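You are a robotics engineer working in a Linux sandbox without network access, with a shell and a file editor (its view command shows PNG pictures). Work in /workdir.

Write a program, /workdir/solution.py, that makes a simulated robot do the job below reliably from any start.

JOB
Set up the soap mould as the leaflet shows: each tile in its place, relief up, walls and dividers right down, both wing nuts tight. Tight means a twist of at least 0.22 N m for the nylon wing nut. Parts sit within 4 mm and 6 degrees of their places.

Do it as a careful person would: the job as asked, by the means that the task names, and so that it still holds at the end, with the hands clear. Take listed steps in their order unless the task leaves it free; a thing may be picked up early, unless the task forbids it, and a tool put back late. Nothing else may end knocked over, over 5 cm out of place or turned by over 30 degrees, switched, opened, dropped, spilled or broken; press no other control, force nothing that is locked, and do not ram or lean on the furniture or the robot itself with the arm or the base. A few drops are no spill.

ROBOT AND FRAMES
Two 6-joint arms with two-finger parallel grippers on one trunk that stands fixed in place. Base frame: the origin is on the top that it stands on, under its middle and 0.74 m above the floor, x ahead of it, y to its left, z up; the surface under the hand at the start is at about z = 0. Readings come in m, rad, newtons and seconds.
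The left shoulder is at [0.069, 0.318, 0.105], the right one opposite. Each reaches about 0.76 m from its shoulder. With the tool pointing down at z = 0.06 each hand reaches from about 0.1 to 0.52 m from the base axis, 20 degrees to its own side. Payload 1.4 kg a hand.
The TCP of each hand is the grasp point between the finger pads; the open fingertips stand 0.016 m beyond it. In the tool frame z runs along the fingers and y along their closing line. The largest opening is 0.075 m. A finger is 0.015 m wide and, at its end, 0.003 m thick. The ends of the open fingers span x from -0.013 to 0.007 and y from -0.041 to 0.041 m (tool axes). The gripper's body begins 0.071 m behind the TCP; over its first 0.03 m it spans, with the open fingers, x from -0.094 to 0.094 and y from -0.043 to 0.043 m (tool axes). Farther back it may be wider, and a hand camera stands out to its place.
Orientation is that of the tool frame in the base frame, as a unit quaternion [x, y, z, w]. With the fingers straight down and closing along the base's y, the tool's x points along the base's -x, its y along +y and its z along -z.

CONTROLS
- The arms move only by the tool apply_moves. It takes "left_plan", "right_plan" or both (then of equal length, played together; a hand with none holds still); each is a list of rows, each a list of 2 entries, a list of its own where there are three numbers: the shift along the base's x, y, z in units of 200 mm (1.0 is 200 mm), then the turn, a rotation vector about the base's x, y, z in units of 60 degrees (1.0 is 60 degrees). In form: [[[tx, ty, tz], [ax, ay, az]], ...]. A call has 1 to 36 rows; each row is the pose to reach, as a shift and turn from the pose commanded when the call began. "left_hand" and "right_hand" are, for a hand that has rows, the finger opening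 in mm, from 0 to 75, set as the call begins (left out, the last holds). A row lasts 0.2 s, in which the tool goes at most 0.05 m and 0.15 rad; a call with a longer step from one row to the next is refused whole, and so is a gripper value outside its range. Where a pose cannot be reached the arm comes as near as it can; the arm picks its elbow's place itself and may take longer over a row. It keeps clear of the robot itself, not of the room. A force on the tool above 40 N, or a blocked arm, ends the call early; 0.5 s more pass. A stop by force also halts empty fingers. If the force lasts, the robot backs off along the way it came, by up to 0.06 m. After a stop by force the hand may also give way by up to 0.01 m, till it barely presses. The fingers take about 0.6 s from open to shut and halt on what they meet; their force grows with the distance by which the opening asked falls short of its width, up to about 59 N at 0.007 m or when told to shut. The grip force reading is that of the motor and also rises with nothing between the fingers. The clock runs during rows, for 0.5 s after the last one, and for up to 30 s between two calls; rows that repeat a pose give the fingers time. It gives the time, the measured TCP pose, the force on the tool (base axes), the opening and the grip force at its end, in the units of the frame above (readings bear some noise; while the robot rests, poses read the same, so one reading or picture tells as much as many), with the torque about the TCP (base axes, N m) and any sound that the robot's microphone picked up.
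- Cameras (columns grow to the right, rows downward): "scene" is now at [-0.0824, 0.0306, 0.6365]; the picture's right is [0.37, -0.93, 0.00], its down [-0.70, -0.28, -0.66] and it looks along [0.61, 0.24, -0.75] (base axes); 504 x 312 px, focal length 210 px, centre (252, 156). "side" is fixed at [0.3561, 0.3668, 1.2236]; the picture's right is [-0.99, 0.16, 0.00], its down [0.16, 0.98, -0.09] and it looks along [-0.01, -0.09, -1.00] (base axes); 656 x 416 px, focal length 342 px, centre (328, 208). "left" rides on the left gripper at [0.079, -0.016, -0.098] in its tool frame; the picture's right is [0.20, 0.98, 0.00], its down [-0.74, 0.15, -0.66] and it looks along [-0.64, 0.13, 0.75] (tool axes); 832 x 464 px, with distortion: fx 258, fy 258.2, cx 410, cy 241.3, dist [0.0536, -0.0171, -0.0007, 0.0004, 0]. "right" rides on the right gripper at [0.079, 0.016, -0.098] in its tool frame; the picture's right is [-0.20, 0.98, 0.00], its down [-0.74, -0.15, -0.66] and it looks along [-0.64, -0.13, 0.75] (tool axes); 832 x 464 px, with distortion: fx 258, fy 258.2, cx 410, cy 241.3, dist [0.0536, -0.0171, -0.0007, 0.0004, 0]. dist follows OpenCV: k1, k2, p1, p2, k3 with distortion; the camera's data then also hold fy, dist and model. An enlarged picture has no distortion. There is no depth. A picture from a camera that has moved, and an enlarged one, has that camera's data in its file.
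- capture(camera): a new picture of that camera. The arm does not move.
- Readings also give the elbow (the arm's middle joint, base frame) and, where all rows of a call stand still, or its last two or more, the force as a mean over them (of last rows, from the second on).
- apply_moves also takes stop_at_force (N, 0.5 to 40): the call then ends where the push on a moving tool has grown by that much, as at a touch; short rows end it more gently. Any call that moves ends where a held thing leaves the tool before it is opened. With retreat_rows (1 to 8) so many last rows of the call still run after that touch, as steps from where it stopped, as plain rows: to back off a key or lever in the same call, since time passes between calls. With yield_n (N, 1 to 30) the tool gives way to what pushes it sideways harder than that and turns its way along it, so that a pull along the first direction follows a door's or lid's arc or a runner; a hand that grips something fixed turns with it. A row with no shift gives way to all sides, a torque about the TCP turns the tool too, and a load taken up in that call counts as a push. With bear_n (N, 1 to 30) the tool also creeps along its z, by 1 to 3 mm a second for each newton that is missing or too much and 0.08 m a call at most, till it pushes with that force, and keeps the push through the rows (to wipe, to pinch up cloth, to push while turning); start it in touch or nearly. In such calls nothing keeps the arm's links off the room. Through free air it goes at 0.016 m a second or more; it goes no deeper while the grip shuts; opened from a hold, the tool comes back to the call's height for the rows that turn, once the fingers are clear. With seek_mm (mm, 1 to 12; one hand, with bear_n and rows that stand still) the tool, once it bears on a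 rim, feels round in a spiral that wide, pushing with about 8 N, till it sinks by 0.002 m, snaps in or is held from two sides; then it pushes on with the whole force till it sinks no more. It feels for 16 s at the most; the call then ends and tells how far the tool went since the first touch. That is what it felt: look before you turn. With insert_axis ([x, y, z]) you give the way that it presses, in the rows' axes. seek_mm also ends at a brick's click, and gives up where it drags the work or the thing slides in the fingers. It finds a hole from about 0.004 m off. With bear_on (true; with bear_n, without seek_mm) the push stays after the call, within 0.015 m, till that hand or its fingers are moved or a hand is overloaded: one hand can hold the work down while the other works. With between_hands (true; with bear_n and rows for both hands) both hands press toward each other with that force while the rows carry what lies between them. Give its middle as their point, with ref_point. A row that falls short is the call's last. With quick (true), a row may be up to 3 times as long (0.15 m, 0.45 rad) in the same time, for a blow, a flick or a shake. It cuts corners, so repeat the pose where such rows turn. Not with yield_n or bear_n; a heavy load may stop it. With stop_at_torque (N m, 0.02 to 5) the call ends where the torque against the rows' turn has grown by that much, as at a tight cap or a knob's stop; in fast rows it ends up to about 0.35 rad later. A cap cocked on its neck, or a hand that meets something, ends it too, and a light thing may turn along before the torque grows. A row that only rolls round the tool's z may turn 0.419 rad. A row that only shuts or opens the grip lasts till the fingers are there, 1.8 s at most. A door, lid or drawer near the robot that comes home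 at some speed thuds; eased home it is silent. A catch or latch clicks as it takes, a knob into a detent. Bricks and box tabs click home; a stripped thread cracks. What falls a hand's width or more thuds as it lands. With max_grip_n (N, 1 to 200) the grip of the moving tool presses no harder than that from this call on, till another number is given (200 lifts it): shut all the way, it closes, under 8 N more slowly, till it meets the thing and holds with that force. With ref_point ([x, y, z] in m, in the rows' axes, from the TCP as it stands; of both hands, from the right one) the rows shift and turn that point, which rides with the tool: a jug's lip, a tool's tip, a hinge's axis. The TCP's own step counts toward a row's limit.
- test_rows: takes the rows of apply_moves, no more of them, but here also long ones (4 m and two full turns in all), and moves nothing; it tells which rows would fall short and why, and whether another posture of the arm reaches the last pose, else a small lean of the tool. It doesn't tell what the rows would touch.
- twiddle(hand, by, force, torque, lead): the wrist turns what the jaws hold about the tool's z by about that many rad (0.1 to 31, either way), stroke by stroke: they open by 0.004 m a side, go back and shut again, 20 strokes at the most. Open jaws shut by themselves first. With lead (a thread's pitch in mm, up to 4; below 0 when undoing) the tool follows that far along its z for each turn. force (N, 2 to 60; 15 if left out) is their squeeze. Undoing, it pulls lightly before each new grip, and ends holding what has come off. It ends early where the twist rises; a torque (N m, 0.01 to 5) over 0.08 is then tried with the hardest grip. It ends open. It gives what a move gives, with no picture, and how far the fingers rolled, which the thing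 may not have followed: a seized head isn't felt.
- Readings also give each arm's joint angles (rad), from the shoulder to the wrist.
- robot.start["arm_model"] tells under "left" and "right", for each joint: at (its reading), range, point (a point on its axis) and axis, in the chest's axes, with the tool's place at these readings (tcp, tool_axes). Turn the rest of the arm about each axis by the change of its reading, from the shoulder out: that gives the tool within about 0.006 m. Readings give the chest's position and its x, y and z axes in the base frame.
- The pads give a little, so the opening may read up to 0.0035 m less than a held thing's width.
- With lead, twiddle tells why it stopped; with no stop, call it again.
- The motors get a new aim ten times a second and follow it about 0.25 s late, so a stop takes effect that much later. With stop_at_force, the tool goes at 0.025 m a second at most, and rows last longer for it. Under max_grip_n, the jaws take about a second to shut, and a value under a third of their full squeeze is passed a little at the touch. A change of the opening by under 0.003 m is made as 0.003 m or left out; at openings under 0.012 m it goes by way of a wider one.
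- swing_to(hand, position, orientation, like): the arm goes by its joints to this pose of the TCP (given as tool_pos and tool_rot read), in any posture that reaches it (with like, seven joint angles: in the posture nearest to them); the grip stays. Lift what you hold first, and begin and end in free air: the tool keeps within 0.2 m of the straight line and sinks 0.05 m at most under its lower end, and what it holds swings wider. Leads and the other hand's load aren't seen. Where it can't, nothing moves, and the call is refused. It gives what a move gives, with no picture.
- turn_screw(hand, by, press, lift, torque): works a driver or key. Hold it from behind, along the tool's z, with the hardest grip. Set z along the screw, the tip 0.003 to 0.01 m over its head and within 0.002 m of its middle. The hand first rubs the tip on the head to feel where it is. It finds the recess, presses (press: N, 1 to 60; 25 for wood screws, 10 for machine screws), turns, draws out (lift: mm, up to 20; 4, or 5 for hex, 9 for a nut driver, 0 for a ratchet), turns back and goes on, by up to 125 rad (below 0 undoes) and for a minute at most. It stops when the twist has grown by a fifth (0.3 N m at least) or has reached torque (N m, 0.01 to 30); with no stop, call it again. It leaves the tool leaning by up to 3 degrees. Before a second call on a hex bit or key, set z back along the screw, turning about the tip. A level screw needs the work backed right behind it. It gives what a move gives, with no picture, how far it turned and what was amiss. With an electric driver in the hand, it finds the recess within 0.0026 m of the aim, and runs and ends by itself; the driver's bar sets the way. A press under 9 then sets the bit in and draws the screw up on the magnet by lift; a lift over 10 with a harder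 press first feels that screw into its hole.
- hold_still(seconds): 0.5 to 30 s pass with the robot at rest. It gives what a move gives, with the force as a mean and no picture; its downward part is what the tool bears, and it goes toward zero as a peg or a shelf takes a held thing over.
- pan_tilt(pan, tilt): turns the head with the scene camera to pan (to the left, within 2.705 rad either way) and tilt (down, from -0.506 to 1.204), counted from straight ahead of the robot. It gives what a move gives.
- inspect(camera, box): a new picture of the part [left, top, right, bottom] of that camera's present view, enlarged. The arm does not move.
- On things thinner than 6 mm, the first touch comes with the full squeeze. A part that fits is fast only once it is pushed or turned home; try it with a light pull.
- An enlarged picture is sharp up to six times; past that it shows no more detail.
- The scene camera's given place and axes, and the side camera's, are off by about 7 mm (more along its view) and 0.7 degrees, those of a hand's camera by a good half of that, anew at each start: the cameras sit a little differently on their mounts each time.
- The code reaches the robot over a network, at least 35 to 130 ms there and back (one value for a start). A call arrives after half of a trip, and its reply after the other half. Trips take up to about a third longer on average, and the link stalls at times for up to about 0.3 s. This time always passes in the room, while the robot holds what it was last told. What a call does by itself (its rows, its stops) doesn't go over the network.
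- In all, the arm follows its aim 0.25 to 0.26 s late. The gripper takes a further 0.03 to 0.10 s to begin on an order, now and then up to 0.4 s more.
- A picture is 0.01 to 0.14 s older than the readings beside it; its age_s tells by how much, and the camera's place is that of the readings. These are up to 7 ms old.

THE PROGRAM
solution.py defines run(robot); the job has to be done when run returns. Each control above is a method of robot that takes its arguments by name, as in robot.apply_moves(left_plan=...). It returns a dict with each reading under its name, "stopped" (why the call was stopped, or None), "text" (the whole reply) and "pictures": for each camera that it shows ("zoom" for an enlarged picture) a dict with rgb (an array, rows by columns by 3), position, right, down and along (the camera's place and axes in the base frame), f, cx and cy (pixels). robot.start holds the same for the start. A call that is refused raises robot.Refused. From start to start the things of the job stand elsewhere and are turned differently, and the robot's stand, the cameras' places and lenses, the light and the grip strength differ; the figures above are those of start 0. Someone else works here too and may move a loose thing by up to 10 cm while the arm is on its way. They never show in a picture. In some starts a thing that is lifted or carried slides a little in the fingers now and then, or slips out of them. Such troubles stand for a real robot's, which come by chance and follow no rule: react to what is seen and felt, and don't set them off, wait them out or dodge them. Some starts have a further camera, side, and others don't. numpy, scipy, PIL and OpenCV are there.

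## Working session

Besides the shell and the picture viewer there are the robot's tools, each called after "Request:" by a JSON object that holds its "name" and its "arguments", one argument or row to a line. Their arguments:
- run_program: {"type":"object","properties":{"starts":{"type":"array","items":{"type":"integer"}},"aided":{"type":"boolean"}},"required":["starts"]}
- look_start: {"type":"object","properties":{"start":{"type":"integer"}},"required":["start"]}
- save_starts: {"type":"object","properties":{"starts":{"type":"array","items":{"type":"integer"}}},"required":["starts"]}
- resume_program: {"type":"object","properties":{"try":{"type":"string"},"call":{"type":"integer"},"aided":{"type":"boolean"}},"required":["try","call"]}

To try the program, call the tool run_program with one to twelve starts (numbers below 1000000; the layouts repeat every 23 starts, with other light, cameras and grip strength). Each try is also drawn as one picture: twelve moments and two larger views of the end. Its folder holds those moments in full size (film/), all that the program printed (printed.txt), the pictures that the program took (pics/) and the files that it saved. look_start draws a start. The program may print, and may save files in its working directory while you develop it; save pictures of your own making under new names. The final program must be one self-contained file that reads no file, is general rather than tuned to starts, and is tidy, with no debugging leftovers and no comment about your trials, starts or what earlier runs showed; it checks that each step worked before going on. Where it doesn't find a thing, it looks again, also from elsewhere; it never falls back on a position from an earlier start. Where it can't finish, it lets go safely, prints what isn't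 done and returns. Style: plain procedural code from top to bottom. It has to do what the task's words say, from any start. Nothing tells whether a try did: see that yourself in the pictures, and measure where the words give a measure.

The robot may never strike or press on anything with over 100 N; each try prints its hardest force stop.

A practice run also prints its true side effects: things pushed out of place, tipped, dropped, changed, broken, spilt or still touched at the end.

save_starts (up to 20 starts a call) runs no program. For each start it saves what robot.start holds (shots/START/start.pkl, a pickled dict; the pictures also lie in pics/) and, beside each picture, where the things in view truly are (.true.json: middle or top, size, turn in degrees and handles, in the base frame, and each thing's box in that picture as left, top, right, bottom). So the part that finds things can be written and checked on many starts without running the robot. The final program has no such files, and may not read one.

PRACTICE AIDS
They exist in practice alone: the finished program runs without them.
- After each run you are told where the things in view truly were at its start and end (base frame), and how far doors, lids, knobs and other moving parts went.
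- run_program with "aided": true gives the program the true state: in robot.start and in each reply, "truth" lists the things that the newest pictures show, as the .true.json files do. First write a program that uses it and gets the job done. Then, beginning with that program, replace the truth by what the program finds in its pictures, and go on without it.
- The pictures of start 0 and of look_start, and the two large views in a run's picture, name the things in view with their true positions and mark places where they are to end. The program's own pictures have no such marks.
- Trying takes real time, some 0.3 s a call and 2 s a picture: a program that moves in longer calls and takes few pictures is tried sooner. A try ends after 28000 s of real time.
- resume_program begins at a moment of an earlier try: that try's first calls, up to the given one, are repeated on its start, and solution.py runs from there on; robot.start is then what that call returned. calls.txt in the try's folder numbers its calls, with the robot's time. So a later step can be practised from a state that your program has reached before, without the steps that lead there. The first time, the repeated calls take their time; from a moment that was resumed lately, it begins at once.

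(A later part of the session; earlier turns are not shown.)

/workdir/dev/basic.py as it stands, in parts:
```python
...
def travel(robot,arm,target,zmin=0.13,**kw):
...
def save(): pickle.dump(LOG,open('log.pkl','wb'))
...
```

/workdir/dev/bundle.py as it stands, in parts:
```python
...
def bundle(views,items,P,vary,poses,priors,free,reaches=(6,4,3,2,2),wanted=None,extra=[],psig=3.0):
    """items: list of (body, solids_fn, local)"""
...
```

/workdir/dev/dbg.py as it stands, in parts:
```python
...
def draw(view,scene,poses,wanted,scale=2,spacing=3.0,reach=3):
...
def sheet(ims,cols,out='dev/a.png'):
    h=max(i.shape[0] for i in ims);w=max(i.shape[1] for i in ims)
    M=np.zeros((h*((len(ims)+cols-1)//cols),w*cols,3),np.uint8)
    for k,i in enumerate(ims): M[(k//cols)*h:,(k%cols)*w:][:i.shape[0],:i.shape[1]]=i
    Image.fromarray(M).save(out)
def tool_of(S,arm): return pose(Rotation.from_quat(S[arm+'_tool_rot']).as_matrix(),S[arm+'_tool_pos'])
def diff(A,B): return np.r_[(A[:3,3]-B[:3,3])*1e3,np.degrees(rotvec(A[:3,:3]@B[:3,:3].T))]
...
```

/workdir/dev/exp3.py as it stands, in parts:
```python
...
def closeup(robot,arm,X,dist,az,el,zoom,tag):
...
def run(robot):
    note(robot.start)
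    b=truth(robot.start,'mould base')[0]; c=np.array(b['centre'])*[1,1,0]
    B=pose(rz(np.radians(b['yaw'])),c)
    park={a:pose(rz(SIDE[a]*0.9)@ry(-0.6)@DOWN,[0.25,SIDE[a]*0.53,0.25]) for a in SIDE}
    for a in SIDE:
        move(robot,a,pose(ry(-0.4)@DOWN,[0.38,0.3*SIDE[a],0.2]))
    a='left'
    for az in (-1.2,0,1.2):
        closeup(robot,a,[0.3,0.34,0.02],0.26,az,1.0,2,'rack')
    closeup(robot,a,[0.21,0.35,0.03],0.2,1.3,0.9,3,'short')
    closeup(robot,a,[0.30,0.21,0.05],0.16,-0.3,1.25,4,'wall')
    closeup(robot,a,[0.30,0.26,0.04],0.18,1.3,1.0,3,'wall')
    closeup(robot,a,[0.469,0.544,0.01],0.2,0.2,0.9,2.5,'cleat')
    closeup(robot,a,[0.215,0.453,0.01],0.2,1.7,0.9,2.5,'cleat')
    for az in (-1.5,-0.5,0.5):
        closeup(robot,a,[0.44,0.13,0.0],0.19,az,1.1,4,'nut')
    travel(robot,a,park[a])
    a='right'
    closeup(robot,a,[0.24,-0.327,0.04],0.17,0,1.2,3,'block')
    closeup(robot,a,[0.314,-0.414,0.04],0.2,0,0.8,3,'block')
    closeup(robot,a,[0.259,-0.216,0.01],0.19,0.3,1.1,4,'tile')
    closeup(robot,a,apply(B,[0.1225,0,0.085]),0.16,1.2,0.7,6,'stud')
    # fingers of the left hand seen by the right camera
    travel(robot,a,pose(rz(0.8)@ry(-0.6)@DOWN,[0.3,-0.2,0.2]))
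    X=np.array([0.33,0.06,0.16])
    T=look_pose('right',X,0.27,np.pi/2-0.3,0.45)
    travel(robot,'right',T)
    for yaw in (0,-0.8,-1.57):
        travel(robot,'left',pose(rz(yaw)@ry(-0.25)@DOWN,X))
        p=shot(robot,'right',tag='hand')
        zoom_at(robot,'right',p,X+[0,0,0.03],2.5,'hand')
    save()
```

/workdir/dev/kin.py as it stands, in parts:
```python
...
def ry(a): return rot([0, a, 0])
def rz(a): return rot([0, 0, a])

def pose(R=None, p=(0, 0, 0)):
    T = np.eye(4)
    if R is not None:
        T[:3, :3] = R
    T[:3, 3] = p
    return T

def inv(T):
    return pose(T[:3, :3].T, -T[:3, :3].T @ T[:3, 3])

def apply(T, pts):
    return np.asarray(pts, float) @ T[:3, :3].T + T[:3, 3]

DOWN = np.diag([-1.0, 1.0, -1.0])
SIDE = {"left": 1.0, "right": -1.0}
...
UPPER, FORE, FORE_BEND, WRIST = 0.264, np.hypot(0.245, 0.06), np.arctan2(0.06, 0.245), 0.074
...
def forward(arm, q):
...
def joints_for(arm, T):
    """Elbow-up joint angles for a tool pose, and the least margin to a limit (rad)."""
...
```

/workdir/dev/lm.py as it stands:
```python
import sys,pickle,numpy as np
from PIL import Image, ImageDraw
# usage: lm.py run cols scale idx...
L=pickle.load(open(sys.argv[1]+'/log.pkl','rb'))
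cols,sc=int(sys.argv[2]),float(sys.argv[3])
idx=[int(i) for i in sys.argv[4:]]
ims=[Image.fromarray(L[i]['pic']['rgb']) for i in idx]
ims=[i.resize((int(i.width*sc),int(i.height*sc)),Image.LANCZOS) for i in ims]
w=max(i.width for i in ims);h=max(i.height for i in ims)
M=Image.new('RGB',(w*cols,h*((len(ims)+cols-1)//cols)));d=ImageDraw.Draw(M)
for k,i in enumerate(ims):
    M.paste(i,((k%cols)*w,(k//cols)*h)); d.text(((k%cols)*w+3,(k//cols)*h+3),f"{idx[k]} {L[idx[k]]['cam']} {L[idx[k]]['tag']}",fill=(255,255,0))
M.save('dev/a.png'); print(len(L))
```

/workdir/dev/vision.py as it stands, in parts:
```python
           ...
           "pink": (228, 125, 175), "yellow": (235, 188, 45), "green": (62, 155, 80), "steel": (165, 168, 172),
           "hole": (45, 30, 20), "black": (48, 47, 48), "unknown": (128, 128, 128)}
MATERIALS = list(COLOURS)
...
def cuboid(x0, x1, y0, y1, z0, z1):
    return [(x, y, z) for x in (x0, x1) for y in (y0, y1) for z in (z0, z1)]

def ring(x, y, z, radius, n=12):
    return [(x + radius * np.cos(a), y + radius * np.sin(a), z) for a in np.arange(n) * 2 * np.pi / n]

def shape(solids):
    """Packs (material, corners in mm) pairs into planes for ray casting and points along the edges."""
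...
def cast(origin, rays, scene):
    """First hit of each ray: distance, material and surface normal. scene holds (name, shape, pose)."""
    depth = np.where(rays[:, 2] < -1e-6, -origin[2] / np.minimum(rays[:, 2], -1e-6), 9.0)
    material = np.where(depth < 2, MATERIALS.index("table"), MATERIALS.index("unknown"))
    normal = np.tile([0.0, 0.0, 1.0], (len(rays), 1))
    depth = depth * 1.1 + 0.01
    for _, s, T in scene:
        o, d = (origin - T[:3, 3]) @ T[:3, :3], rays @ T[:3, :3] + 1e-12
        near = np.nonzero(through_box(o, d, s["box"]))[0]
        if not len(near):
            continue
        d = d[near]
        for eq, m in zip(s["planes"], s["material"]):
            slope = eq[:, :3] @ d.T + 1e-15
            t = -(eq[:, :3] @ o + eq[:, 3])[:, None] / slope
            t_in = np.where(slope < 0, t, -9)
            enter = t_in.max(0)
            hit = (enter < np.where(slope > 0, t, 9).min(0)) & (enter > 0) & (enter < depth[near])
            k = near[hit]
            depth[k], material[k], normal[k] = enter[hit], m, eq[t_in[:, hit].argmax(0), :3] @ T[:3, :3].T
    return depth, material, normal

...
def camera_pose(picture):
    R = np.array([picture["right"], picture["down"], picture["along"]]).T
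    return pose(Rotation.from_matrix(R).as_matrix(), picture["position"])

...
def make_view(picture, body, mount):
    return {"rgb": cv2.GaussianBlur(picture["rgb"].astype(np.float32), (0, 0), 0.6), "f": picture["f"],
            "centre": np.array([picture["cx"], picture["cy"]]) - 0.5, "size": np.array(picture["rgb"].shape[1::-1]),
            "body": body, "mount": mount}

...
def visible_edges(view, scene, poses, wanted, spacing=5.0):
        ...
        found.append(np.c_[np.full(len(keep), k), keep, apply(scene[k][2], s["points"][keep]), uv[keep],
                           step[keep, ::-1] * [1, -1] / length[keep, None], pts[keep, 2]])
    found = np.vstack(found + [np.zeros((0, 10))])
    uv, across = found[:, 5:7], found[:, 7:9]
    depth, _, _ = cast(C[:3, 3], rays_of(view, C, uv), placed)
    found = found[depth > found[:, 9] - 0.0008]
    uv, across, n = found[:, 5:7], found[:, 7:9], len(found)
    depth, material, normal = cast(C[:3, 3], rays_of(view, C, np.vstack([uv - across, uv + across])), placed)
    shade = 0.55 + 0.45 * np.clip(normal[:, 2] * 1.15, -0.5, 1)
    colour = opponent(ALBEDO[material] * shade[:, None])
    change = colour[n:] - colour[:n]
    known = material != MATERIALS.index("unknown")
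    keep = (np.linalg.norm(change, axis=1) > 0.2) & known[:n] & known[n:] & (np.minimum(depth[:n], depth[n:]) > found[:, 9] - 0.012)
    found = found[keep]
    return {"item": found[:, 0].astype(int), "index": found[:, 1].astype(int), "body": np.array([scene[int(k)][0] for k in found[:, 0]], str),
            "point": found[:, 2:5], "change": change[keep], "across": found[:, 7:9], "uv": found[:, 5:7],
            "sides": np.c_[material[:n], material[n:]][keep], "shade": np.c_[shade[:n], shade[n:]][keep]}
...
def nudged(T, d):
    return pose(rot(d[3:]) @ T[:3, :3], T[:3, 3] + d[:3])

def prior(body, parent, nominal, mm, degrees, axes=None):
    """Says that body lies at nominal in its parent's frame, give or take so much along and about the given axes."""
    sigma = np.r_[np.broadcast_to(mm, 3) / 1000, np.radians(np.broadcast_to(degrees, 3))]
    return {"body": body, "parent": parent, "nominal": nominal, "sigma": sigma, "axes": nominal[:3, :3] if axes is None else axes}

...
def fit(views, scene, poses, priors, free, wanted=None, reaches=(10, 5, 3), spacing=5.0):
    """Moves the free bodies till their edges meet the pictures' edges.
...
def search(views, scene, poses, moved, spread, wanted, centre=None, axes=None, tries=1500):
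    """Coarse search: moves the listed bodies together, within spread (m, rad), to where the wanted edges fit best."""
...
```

View /workdir/dev/a.png

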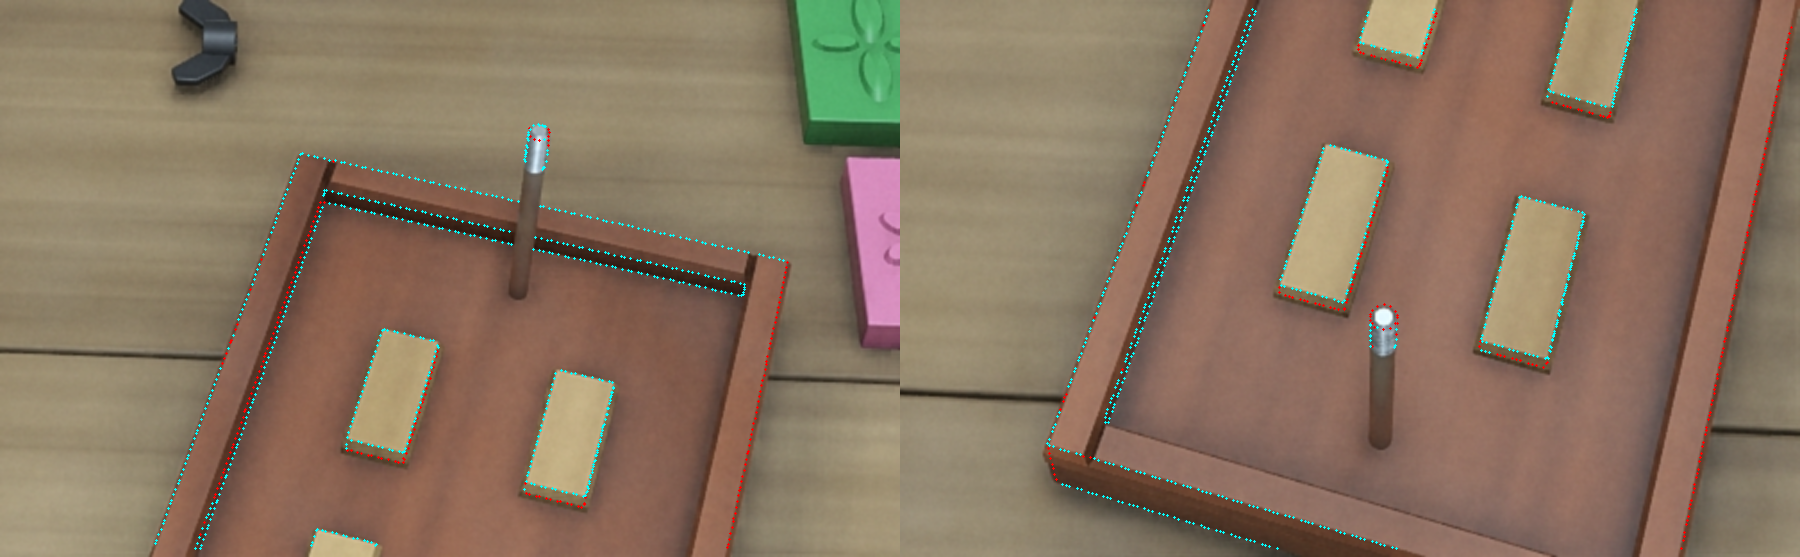

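```bash
cd /workdir && python3 - <<'EOF'
s=open('dev/exp3.py').read()
s=s[:s.index("    a='left'\n")]+'''    a='right'
    travel(robot,'left',park['left'])
    by=np.radians(b['yaw'])-np.pi
    closeup(robot,a,apply(B,[0.148,0.074,0.02]),0.17,by+0.8,0.75,6,'corner')
    closeup(robot,a,apply(B,[0.148,0.074,0.02]),0.19,by+1.57,0.6,6,'corner')
    closeup(robot,a,apply(B,[-0.148,0.074,0.02]),0.19,by+1.57,0.6,6,'corner')
    closeup(robot,a,apply(B,[0.0,0.027,0.02]),0.19,by+1.57,0.7,6,'pad')
    closeup(robot,a,apply(B,[0.0,0.027,0.02]),0.2,by+0.8,0.8,6,'pad')
    closeup(robot,a,apply(B,[0.0,0.027,0.02]),0.17,by+1.57,1.4,6,'pad')
    save()
'''
open('dev/exp4.py','w').write(s)
EOF
cat dev/kin.py dev/basic.py dev/exp4.py > solution.py
```

```text
(no output)
```

Request:
{"name": "run_program", "arguments": {
  "starts": [1],
  "aided": true
}}

```text
start 1: the program ran to its end; ended at 28 s after 28 calls; force stops 0; side effects: none; picture: runs/007_start1/film.png
truly, at the start (base frame, m): mould base middle [0.266, -0.021, 0.047], turned 166.0 degrees; flower tile middle [0.415, -0.18, 0.007], turned 0.0 degrees; sun tile middle [0.522, -0.286, 0.007], turned 20.0 degrees; leaf tile middle [0.416, -0.323, 0.007], turned 109.0 degrees; leaf tile middle [0.497, -0.169, 0.007], turned 0.0 degrees; sun tile middle [0.259, -0.216, 0.007], turned -121.0 degrees; flower tile middle [0.62, -0.212, 0.007], turned 4.0 degrees; long divider middle [0.281, 0.316, 0.03], turned 4.0 degrees; side wall middle [0.344, 0.208, 0.025], turned -177.0 degrees; end block middle [0.24, -0.327, 0.025], turned -163.0 degrees; short divider middle [0.208, 0.359, 0.03], turned 4.0 degrees; clamp cleat middle [0.215, 0.453, 0.012], turned -114.0 degrees; side wall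 middle [0.344, 0.261, 0.025], turned -1.0 degrees; end block middle [0.314, -0.414, 0.025], turned -10.0 degrees; short divider middle [0.348, 0.369, 0.03], turned 4.0 degrees; clamp cleat middle [0.469, 0.544, 0.012], turned -34.0 degrees
truly, at the end (base frame, m): mould base middle [0.266, -0.021, 0.047], turned 166.0 degrees; flower tile middle [0.415, -0.18, 0.007], turned 0.0 degrees; sun tile middle [0.522, -0.286, 0.007], turned 20.0 degrees; leaf tile middle [0.416, -0.323, 0.007], turned 109.0 degrees; leaf tile middle [0.497, -0.169, 0.007], turned 0.0 degrees; sun tile middle [0.259, -0.216, 0.007], turned -121.0 degrees; flower tile middle [0.62, -0.212, 0.007], turned 4.0 degrees; long divider middle [0.281, 0.316, 0.03], turned 4.0 degrees; side wall middle [0.344, 0.208, 0.025], turned -177.0 degrees; end block middle [0.24, -0.327, 0.025], turned -163.0 degrees; short divider middle [0.208, 0.359, 0.03], turned 4.0 degrees; clamp cleat middle [0.215, 0.453, 0.012], turned -114.0 degrees; side wall middle [0.344, 0.261, 0.025], turned -1.0 degrees; end block middle [0.314, -0.414, 0.025], turned -10.0 degrees; short divider middle [0.348, 0.369, 0.03], turned 4.0 degrees; clamp cleat middle [0.469, 0.544, 0.012], turned -34.0 degrees
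move left err mm [ 0.9 -1.1  0.5] deg [-0.2929  0.5457  0.2914] F [1.8, -0.3, 1.1] None t 1.6
move right err mm [0.7 1.1 0.1] deg [ 0.27    0.3209 -0.179 ] F [1.0, 0.0, 1.6] None t 3.1
unreachable right [ 0.2839 -0.0154  0.135 ] -0.14457042136887344
```

```bash
cd /workdir; python3 dev/lm.py runs/007_start1 2 1 1 3 5 7 9 11
```

```text
Traceback (most recent call last):
  File "/workdir/dev/lm.py", line 7, in <module>
    ims=[Image.fromarray(L[i]['pic']['rgb']) for i in idx]
                         ~^^^
IndexError: list index out of range
```

View /workdir/dev/a.png

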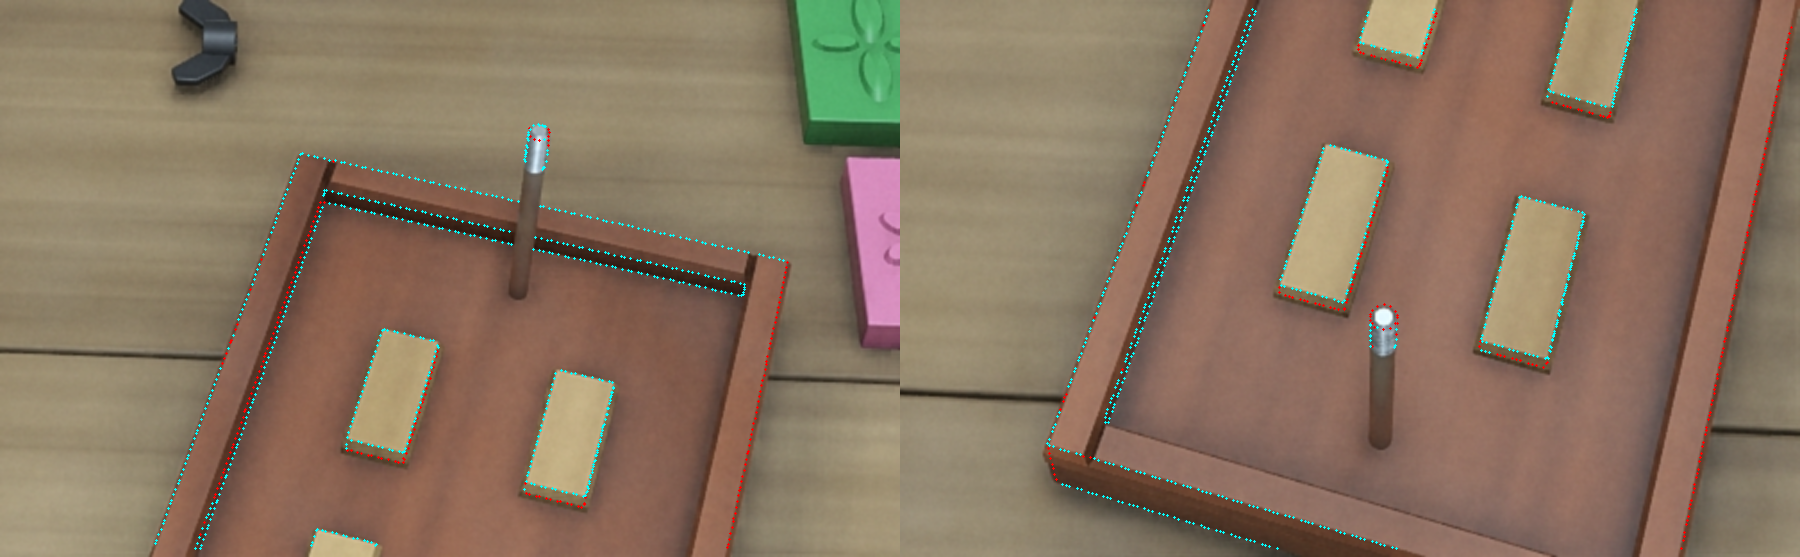

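```bash
cd /workdir; python3 dev/lm.py runs/007_start1 3 0.75 1 3 5 7 9
```

```text
10
```

View /workdir/dev/a.png

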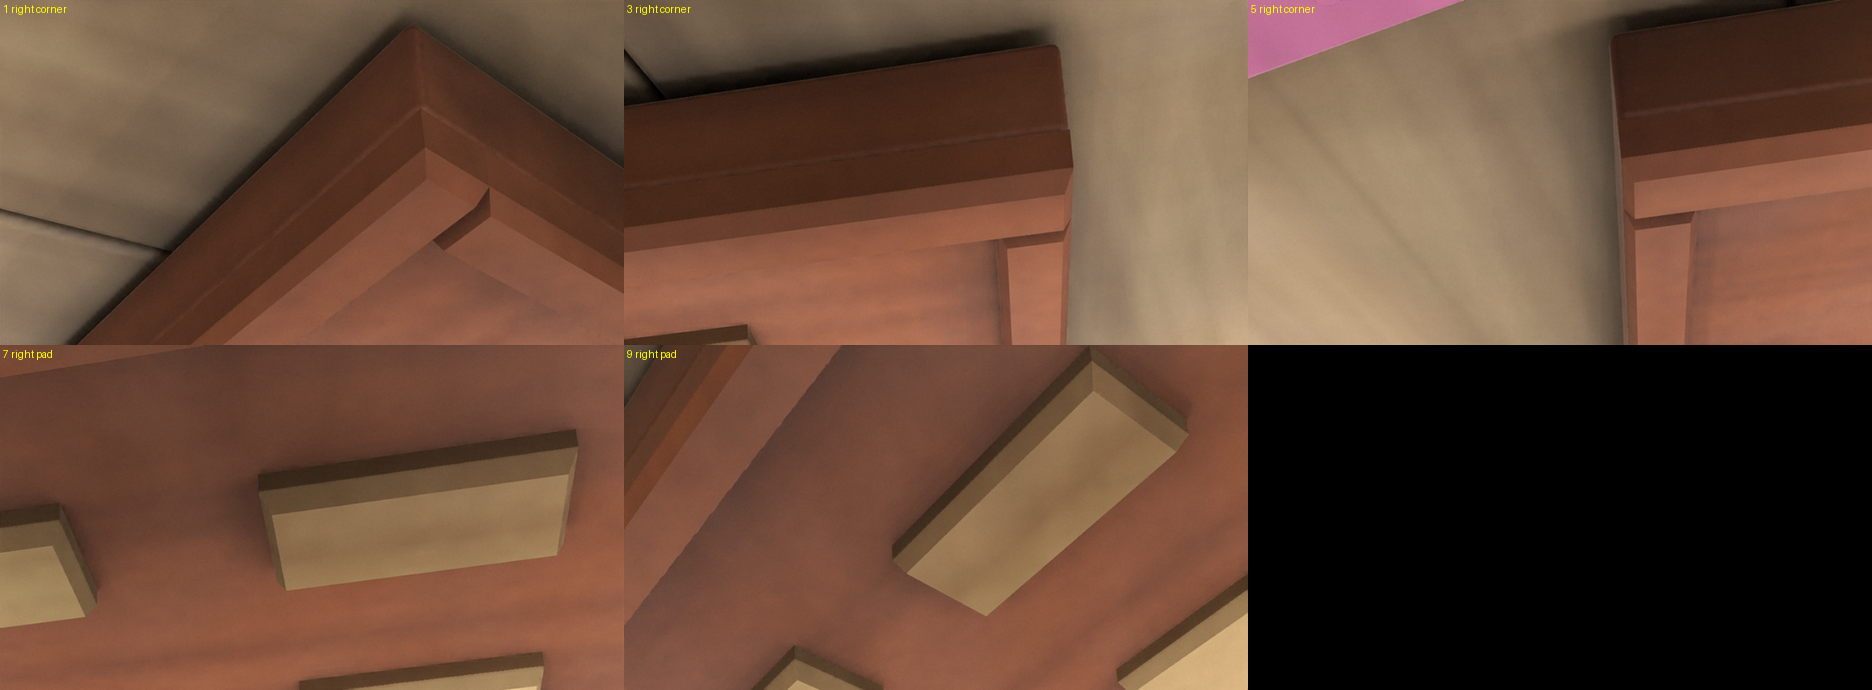

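```bash
cd /workdir && sed -i 's/shade = 0.55 + 0.45 \* np.clip(normal\[:, 2\] \* 1.15, -0.5, 1)/shade = 0.52 + 0.48 * normal[:, 2] * np.abs(normal[:, 2]).clip(0.5) * np.where(normal[:, 2] > 0, 1, 0.4)/' dev/vision.py && cat > dev/geo2.py <<'EOF'
import pickle,time
for f in ['kin','vision','dbg','bundle']: exec(open(f'dev/{f}.py').read())
P0=dict(H=18,rimx=11,rimy=11.5,rh=8.5,ch=1.5,px=73,py=26.5,pa=22,pb=10,ph=5.5,pc=1.5,sx=122.5,sr=3,top=94,L=152,W=78,ch2=3,pc2=3)
def bev(x0,x1,y0,y1,z0,z1,c,d):
    x0,x1=sorted((x0,x1));y0,y1=sorted((y0,y1))
    return cuboid(x0,x1,y0,y1,z0,z1-d)+cuboid(x0+c,x1-c,y0+c,y1-c,z1,z1)[::2]
def base_solids(p):
    H,t,c,L,W=p['H'],p['H']+p['rh'],p['ch'],p['L'],p['W']
    s=[('red',cuboid(-L,L,-W,W,0,H))]
    for k in (-1,1):
        s.append(('red',bev(-L,L,k*W,k*(W-p['rimy']),H,t,c,p['ch2'])))
        s.append(('red',bev(k*L,k*(L-p['rimx']),-W+p['rimy'],W-p['rimy'],H,t,c,p['ch2'])))
        s.append(('steel',ring(k*p['sx'],0,79,p['sr'])+ring(k*p['sx'],0,p['top']-1,p['sr'])+ring(k*p['sx'],0,p['top'],p['sr']-1)))
        s.append(('unknown',ring(k*p['sx'],0,H,3,6)+ring(k*p['sx'],0,79,3,6)))
        for i in(-1,0,1):
            x,y,a,b=i*p['px'],k*p['py'],p['pa'],p['pb']
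            s.append(('pine',bev(x-a,x+a,y-b,y+b,H,H+p['ph'],p['pc'],p['pc2'])))
    return s
if __name__=='__main__':
    L=pickle.load(open('runs/005_start1/log.pkl','rb'))+pickle.load(open('runs/007_start1/log.pkl','rb'))
    scene=[('base',shape(base_solids(P0)),np.eye(4))]
    B=pose(rz(np.radians(166)),[0.266,-0.021,0])
    poses={'base':B}; views=[];priors=[];free=[]
    for i,l in enumerate(L):
        if l['tag'] not in('base','corner','pad'): continue
        n=l['cam'] if l['cam'] in('scene','side') else f'c{i}' if i<52 else f'c{i//2*2}'
        v=make_view(l['pic'],n,np.eye(4)); C=camera_pose(l['pic'])
        if n not in poses:
            poses[n]=C
            sp=[.008,.008,.008,.012,.012,.012] if l['cam'] in('scene','side') else [.008,.008,.008,.04,.04,.04]
            ps=search([v],scene,poses,[n],sp,['base'])
            r=fit([v],scene,ps,[prior(n,None,C,10,3)],[n],['base'])
            if r['support']['base'][0]<0.45 or r['support']['base'][1]<150: print('drop',i,r['support']); continue
            poses=r['poses']; priors.append(prior(n,None,C,10,3)); free.append(n)
        v['i']=i; views.append(v)
    vary=[k for k in P0 if k not in('L',)]
    P,poses,scene=bundle(views,[('base',base_solids,np.eye(4))],P0,vary,poses,priors,free,reaches=(8,6,4,4,3,2,2))
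    data=[]
    for n in free:
        if n[0]=='c':
            l=L[int(n[1:])]; data.append((l['cam'],tool_of(l['S'],l['cam']),camera_pose(l['pic']),poses[n],l['S']))
    pickle.dump((P,poses,data),open('dev/geo2.pkl','wb'))
    sheet([draw(v,scene,poses,['base'],scale=800/v['size'][0]) for v in views if v['i'] in(6,53,59,55)],2)
EOF
python3 dev/geo2.py
```

```text
H=17.13(0.07)  rimx=11.40(0.03)  rimy=11.82(0.02)  rh=8.86(0.03)  ch=1.45(0.01)  px=73.00(0.02)  py=26.49(0.01)  pa=22.13(0.02)  pb=10.11(0.02)  ph=5.95(0.02)  pc=1.53(0.02)  sx=122.82(0.04)  sr=3.04(0.02)  top=92.53(0.10)  W=77.99(0.02)  ch2=2.76(0.08)  pc2=6.00(0.03)
good [0.79 0.84 0.7  0.81 0.73 0.81 0.8  0.8  0.75 0.84 0.75 0.83 0.75 0.76 0.85 0.88 0.87 0.78 0.8  0.83 0.76 0.74 0.71 0.72 0.81 0.74 0.75 0.86 0.82 0.8  0.78 0.75 0.85 0.78 0.85 0.88 0.82 0.73 0.79
 0.65 0.7  0.77 0.54 0.75 0.5  0.91 0.8  0.85 0.84]
```

View /workdir/dev/a.png

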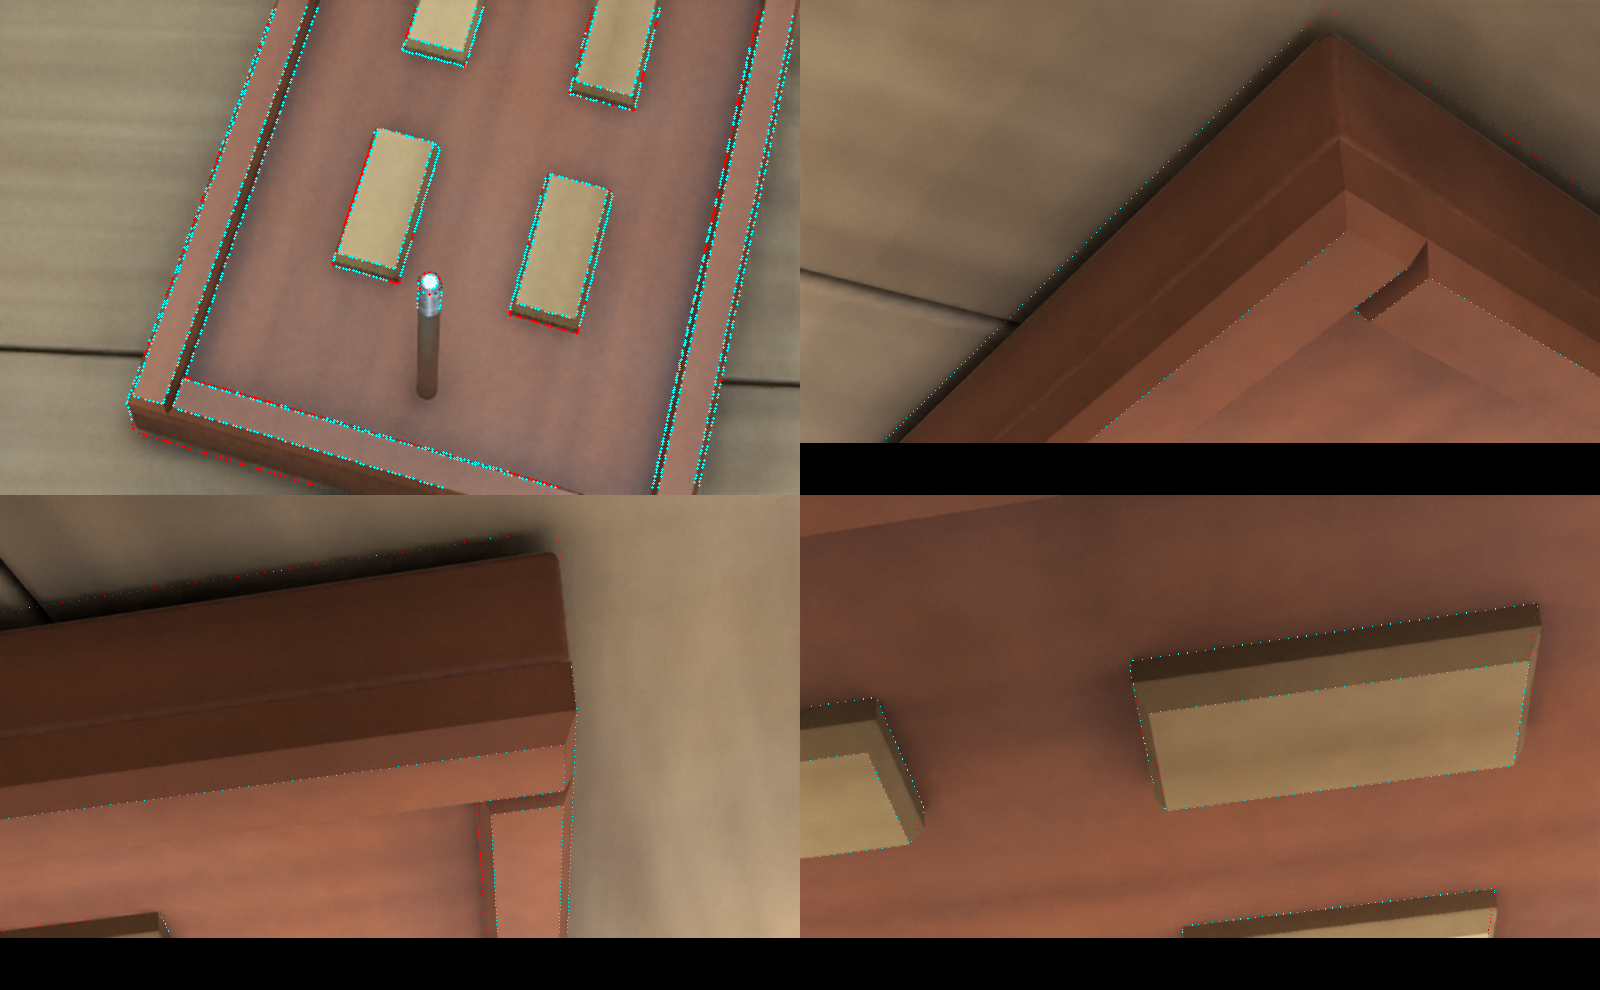

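```bash
cd /workdir && cat > dev/cal1.py <<'EOF'
import pickle,time
for f in ['kin','vision','dbg']: exec(open(f'dev/{f}.py').read())
from scipy.optimize import least_squares
P,poses,data=pickle.load(open('dev/geo2.pkl','rb'))
data=data[:32]
def torque(q):
    a1,a2,a3=q[1],q[1]+q[2]-FORE_BEND,q[1]+q[2]+q[3]
    return np.array([np.sin(a1),np.sin(a2),np.sin(a3)])
for mode in ['off','off+mount','off+mount+sag']:
  for arm in SIDE:
    D=[d for d in data if d[0]==arm]
    M=np.mean([inv(d[1])@d[2] for d in D],0); M[:3,:3]=Rotation.from_matrix(M[:3,:3]).as_matrix()
    qs=[joints_for(arm,d[2]@inv(M))[0] for d in D]
    def res(x,raw=False):
        out=[]
        for d,q in zip(D,qs):
            dq=x[:6].copy()
            if 'sag' in mode: s=torque(q); dq[1]+=x[12]*s[0]; dq[3]+=x[13]*s[2]; dq[4]+=x[14]*np.sin(q[4]-np.pi/2)
            C=forward(arm,q+dq)@nudged(M,x[6:12]*('mount' in mode))
            C=nudged(pose(),[0,0,0,0,0,x[18]])@C; C[:3,3]+=x[15:18]
            out.append(diff(d[3],C))
        out=np.array(out)
        if raw: return out
        return np.r_[(out*[1,1,1,4,4,4]).ravel()*2,x[:6]/0.04,x[6:9]/0.003,x[9:12]/0.005,x[12:15]/0.03,x[15:18]/0.001,x[18]/0.005]
    x=least_squares(res,np.zeros(19)).x
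    print(mode,arm,'dq',np.degrees(x[:6]),'mount',x[6:9]*1e3,np.degrees(x[9:12]),'sag',np.degrees(x[12:15]),'w',x[15:18]*1e3,np.degrees(x[18]).round(2),'\n    rms',res(x,True).std(0))
EOF
python3 dev/cal1.py
```

```text
off left dq [ 1.38  0.69 -0.11 -1.59 -0.8   0.43] mount [-0.  0. -0.] [-0.  0. -0.] sag [ 0.  0. -0.] w [-3.49  3.28  3.26] 1.72 
    rms [2.05 3.17 1.12 0.22 0.23 0.18]
off right dq [ 0.2   0.34  0.34 -0.28  1.45 -3.76] mount [-0.  0.  0.] [ 0. -0. -0.] sag [-0.  0.  0.] w [-1.21  2.28 -0.05] -0.33 
    rms [2.17 2.35 1.04 0.29 0.22 0.18]
off+mount left dq [ 0.78  0.22  0.1  -1.58 -0.79  0.66] mount [ 3.99 -3.58 -4.76] [0.03 0.4  0.05] sag [0. 0. 0.] w [-1.73  1.05 -0.72] 0.82 
    rms [0.6  0.57 0.8  0.12 0.06 0.17]
off+mount right dq [ 0.54  0.38 -0.19  0.    1.44 -3.27] mount [-0.37 -4.33  0.21] [0.2  0.36 0.03] sag [0. 0. 0.] w [-1.57  2.7  -1.91] -0.44 
    rms [0.69 0.59 0.98 0.21 0.12 0.18]
off+mount+sag left dq [ 0.72  0.14 -0.01 -1.56 -0.75  0.63] mount [ 4.32 -3.72 -3.2 ] [0.09 0.27 0.05] sag [ 0.13  0.95 -0.3 ] w [-1.77  0.57 -0.07] 0.8 
    rms [0.57 0.47 0.75 0.11 0.06 0.17]
off+mount+sag right dq [ 0.5   0.15  0.29 -0.38  1.42 -3.25] mount [-0.35 -4.34  0.8 ] [0.23 0.33 0.03] sag [ 0.42  0.75 -0.03] w [-1.48  3.01 -0.05] -0.38 
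    rms [0.68 0.39 1.   0.19 0.1  0.18]
```

```bash
cd /workdir && python3 - <<'EOF'
s=open('dev/vision.py').read()
s=s.replace('"unknown": (128, 128, 128)}','"room": (150, 150, 150), "unknown": (128, 128, 128)}').replace('MATERIALS.index("table"), MATERIALS.index("unknown"))','MATERIALS.index("table"), MATERIALS.index("room"))')
open('dev/vision.py','w').write(s)
EOF
cat > dev/geo3.py <<'EOF'
import pickle,time
for f in ['kin','vision','dbg','bundle']: exec(open(f'dev/{f}.py').read())
L=pickle.load(open('runs/005_start1/log.pkl','rb')); L6=pickle.load(open('runs/006_start1/log.pkl','rb'))
DQ={'left':np.radians([0.78,0.22,0.1,-1.58,-0.79,0.66]),'right':np.radians([0.54,0.38,-0.19,0,1.44,-3.27])}
DM={'left':np.r_[np.array([3.99,-3.58,-4])/1e3,np.radians([0.03,0.35,0.05])],'right':np.r_[np.array([-0.37,-4.33,0.5])/1e3,np.radians([0.2,0.36,0.03])]}
P0=dict(z0=16,a0=3,b0=-4,t0=2,z1=-4,a1=8,b1=-13,t1=5.5,z2=-48,a2=18,b2=-35,t2=22,z3=-58,a3=20,b3=-60,t3=23,y0=0,y2=0)
def fing(k):
    def fn(p):
        sec=lambda i,y=0:[(x,k*t,p[f'z{i}']) for x in(p[f'a{i}'],p[f'b{i}']) for t in(y,p[f't{i}'])]
        return [('black',sec(0,p['y0'])+sec(1,p['y0'])),('black',sec(1,p['y0'])+sec(2,p['y0'])),('unknown',sec(2,p['y0'])+sec(3,p['y0']))]
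    return fn
F={1:fing(1),-1:fing(-1)}
body=shape([('unknown',cuboid(-80,10,-60,60,-110,-58))])
def truetool(S,arm): return forward(arm,joints_for(arm,tool_of(S,arm))[0]+DQ[arm])
if __name__=='__main__':
    poses={};views=[];priors=[];items=[];extra=[]
    poses['hand']=pose(ry(-1.9)@DOWN,[0,0,3])
    for i,l in enumerate(L):
        if l['tag']!='finger': continue
        a=l['cam']; o=l['S'][a+'_opening']
        M=nudged(inv(tool_of(l['S'],a))@camera_pose(l['pic']),DM[a])
        if a not in poses: poses[a]=poses['hand']@M; priors.append(prior(a,'hand',M,1.0,0.15))
        v=make_view(l['pic'],a,np.eye(4)); n=f'h{i}'; poses[n]=poses['hand']; v['only']=[n]; v['i']=i; views.append(v)
        for k in F: items.append((n,F[k],pose(None,[0,k*o/2,0])))
        extra.append((n,body,np.eye(4)))
    free=['left','right']
    for i in (29,31,33):
        l=L6[i]; n=f'h{i}x'; poses[n]=truetool(l['S'],'left')
        M=nudged(inv(tool_of(l['S'],'right'))@camera_pose(l['pic']),DM['right'])
        poses[f'c{i}']=truetool(l['S'],'right')@M; priors.append(prior(f'c{i}',None,poses[f'c{i}'],3,0.4)); free.append(f'c{i}')
        v=make_view(l['pic'],f'c{i}',np.eye(4)); v['only']=[n]; v['i']=100+i; views.append(v)
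        for k in F: items.append((n,F[k],pose(None,[0,k*0.0375,0])))
        extra.append((n,body,np.eye(4)))
    vary=[k for k in P0 if k not in('z3','a3','b3','t3','y2','z0')]
    P,poses,scene=bundle(views,items,P0,vary,poses,priors,free,reaches=(25,20,15,10,8,6,4,3,2),extra=extra,psig=6)
    for p in priors: print(p['body'],diff(inv(poses['hand'])@poses[p['body']] if p['parent'] else poses[p['body']],p['nominal']))
    for a in SIDE: print(a,(inv(poses['hand'])@poses[a])[:3,3]*1e3)
    sheet([draw(v,[s for s in scene+extra if s[0] in v['only']],poses,v['only'],scale=0.95,spacing=1) for v in views if v['i'] in(24,50,129,133)],2)
EOF
python3 dev/geo3.py
```

```text
a0=7.31(0.66)  b0=-5.06(0.68)  t0=2.77(0.05)  z1=-12.68(0.19)  a1=7.73(0.65)  b1=-27.60(0.67)  t1=7.76(0.06)  z2=-60.06(0.17)  a2=7.64(0.65)  b2=-48.40(1.04)  t2=27.57(0.08)  y0=0.31(0.02)
good [0.62 0.61 0.69 0.66 0.58 0.02 0.63 0.63 0.59 0.58 0.6  0.09 0.62 0.37 0.46]
left [ 1.91 -1.12 -0.87  0.1   0.09  0.33]
right [-0.76 -0.16  0.45 -0.1   0.24  0.31]
c29 [-4.08  0.5  -5.96 -0.05 -0.1  -1.3 ]
c31 [-3.61 -3.58  1.52 -0.87 -0.55 -0.65]
c33 [ 0.25 -6.71  0.43 -0.15  0.   -0.08]
left [  84.58  -19.42 -102.44]
right [ 79.36  12.3  -97.26]
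```

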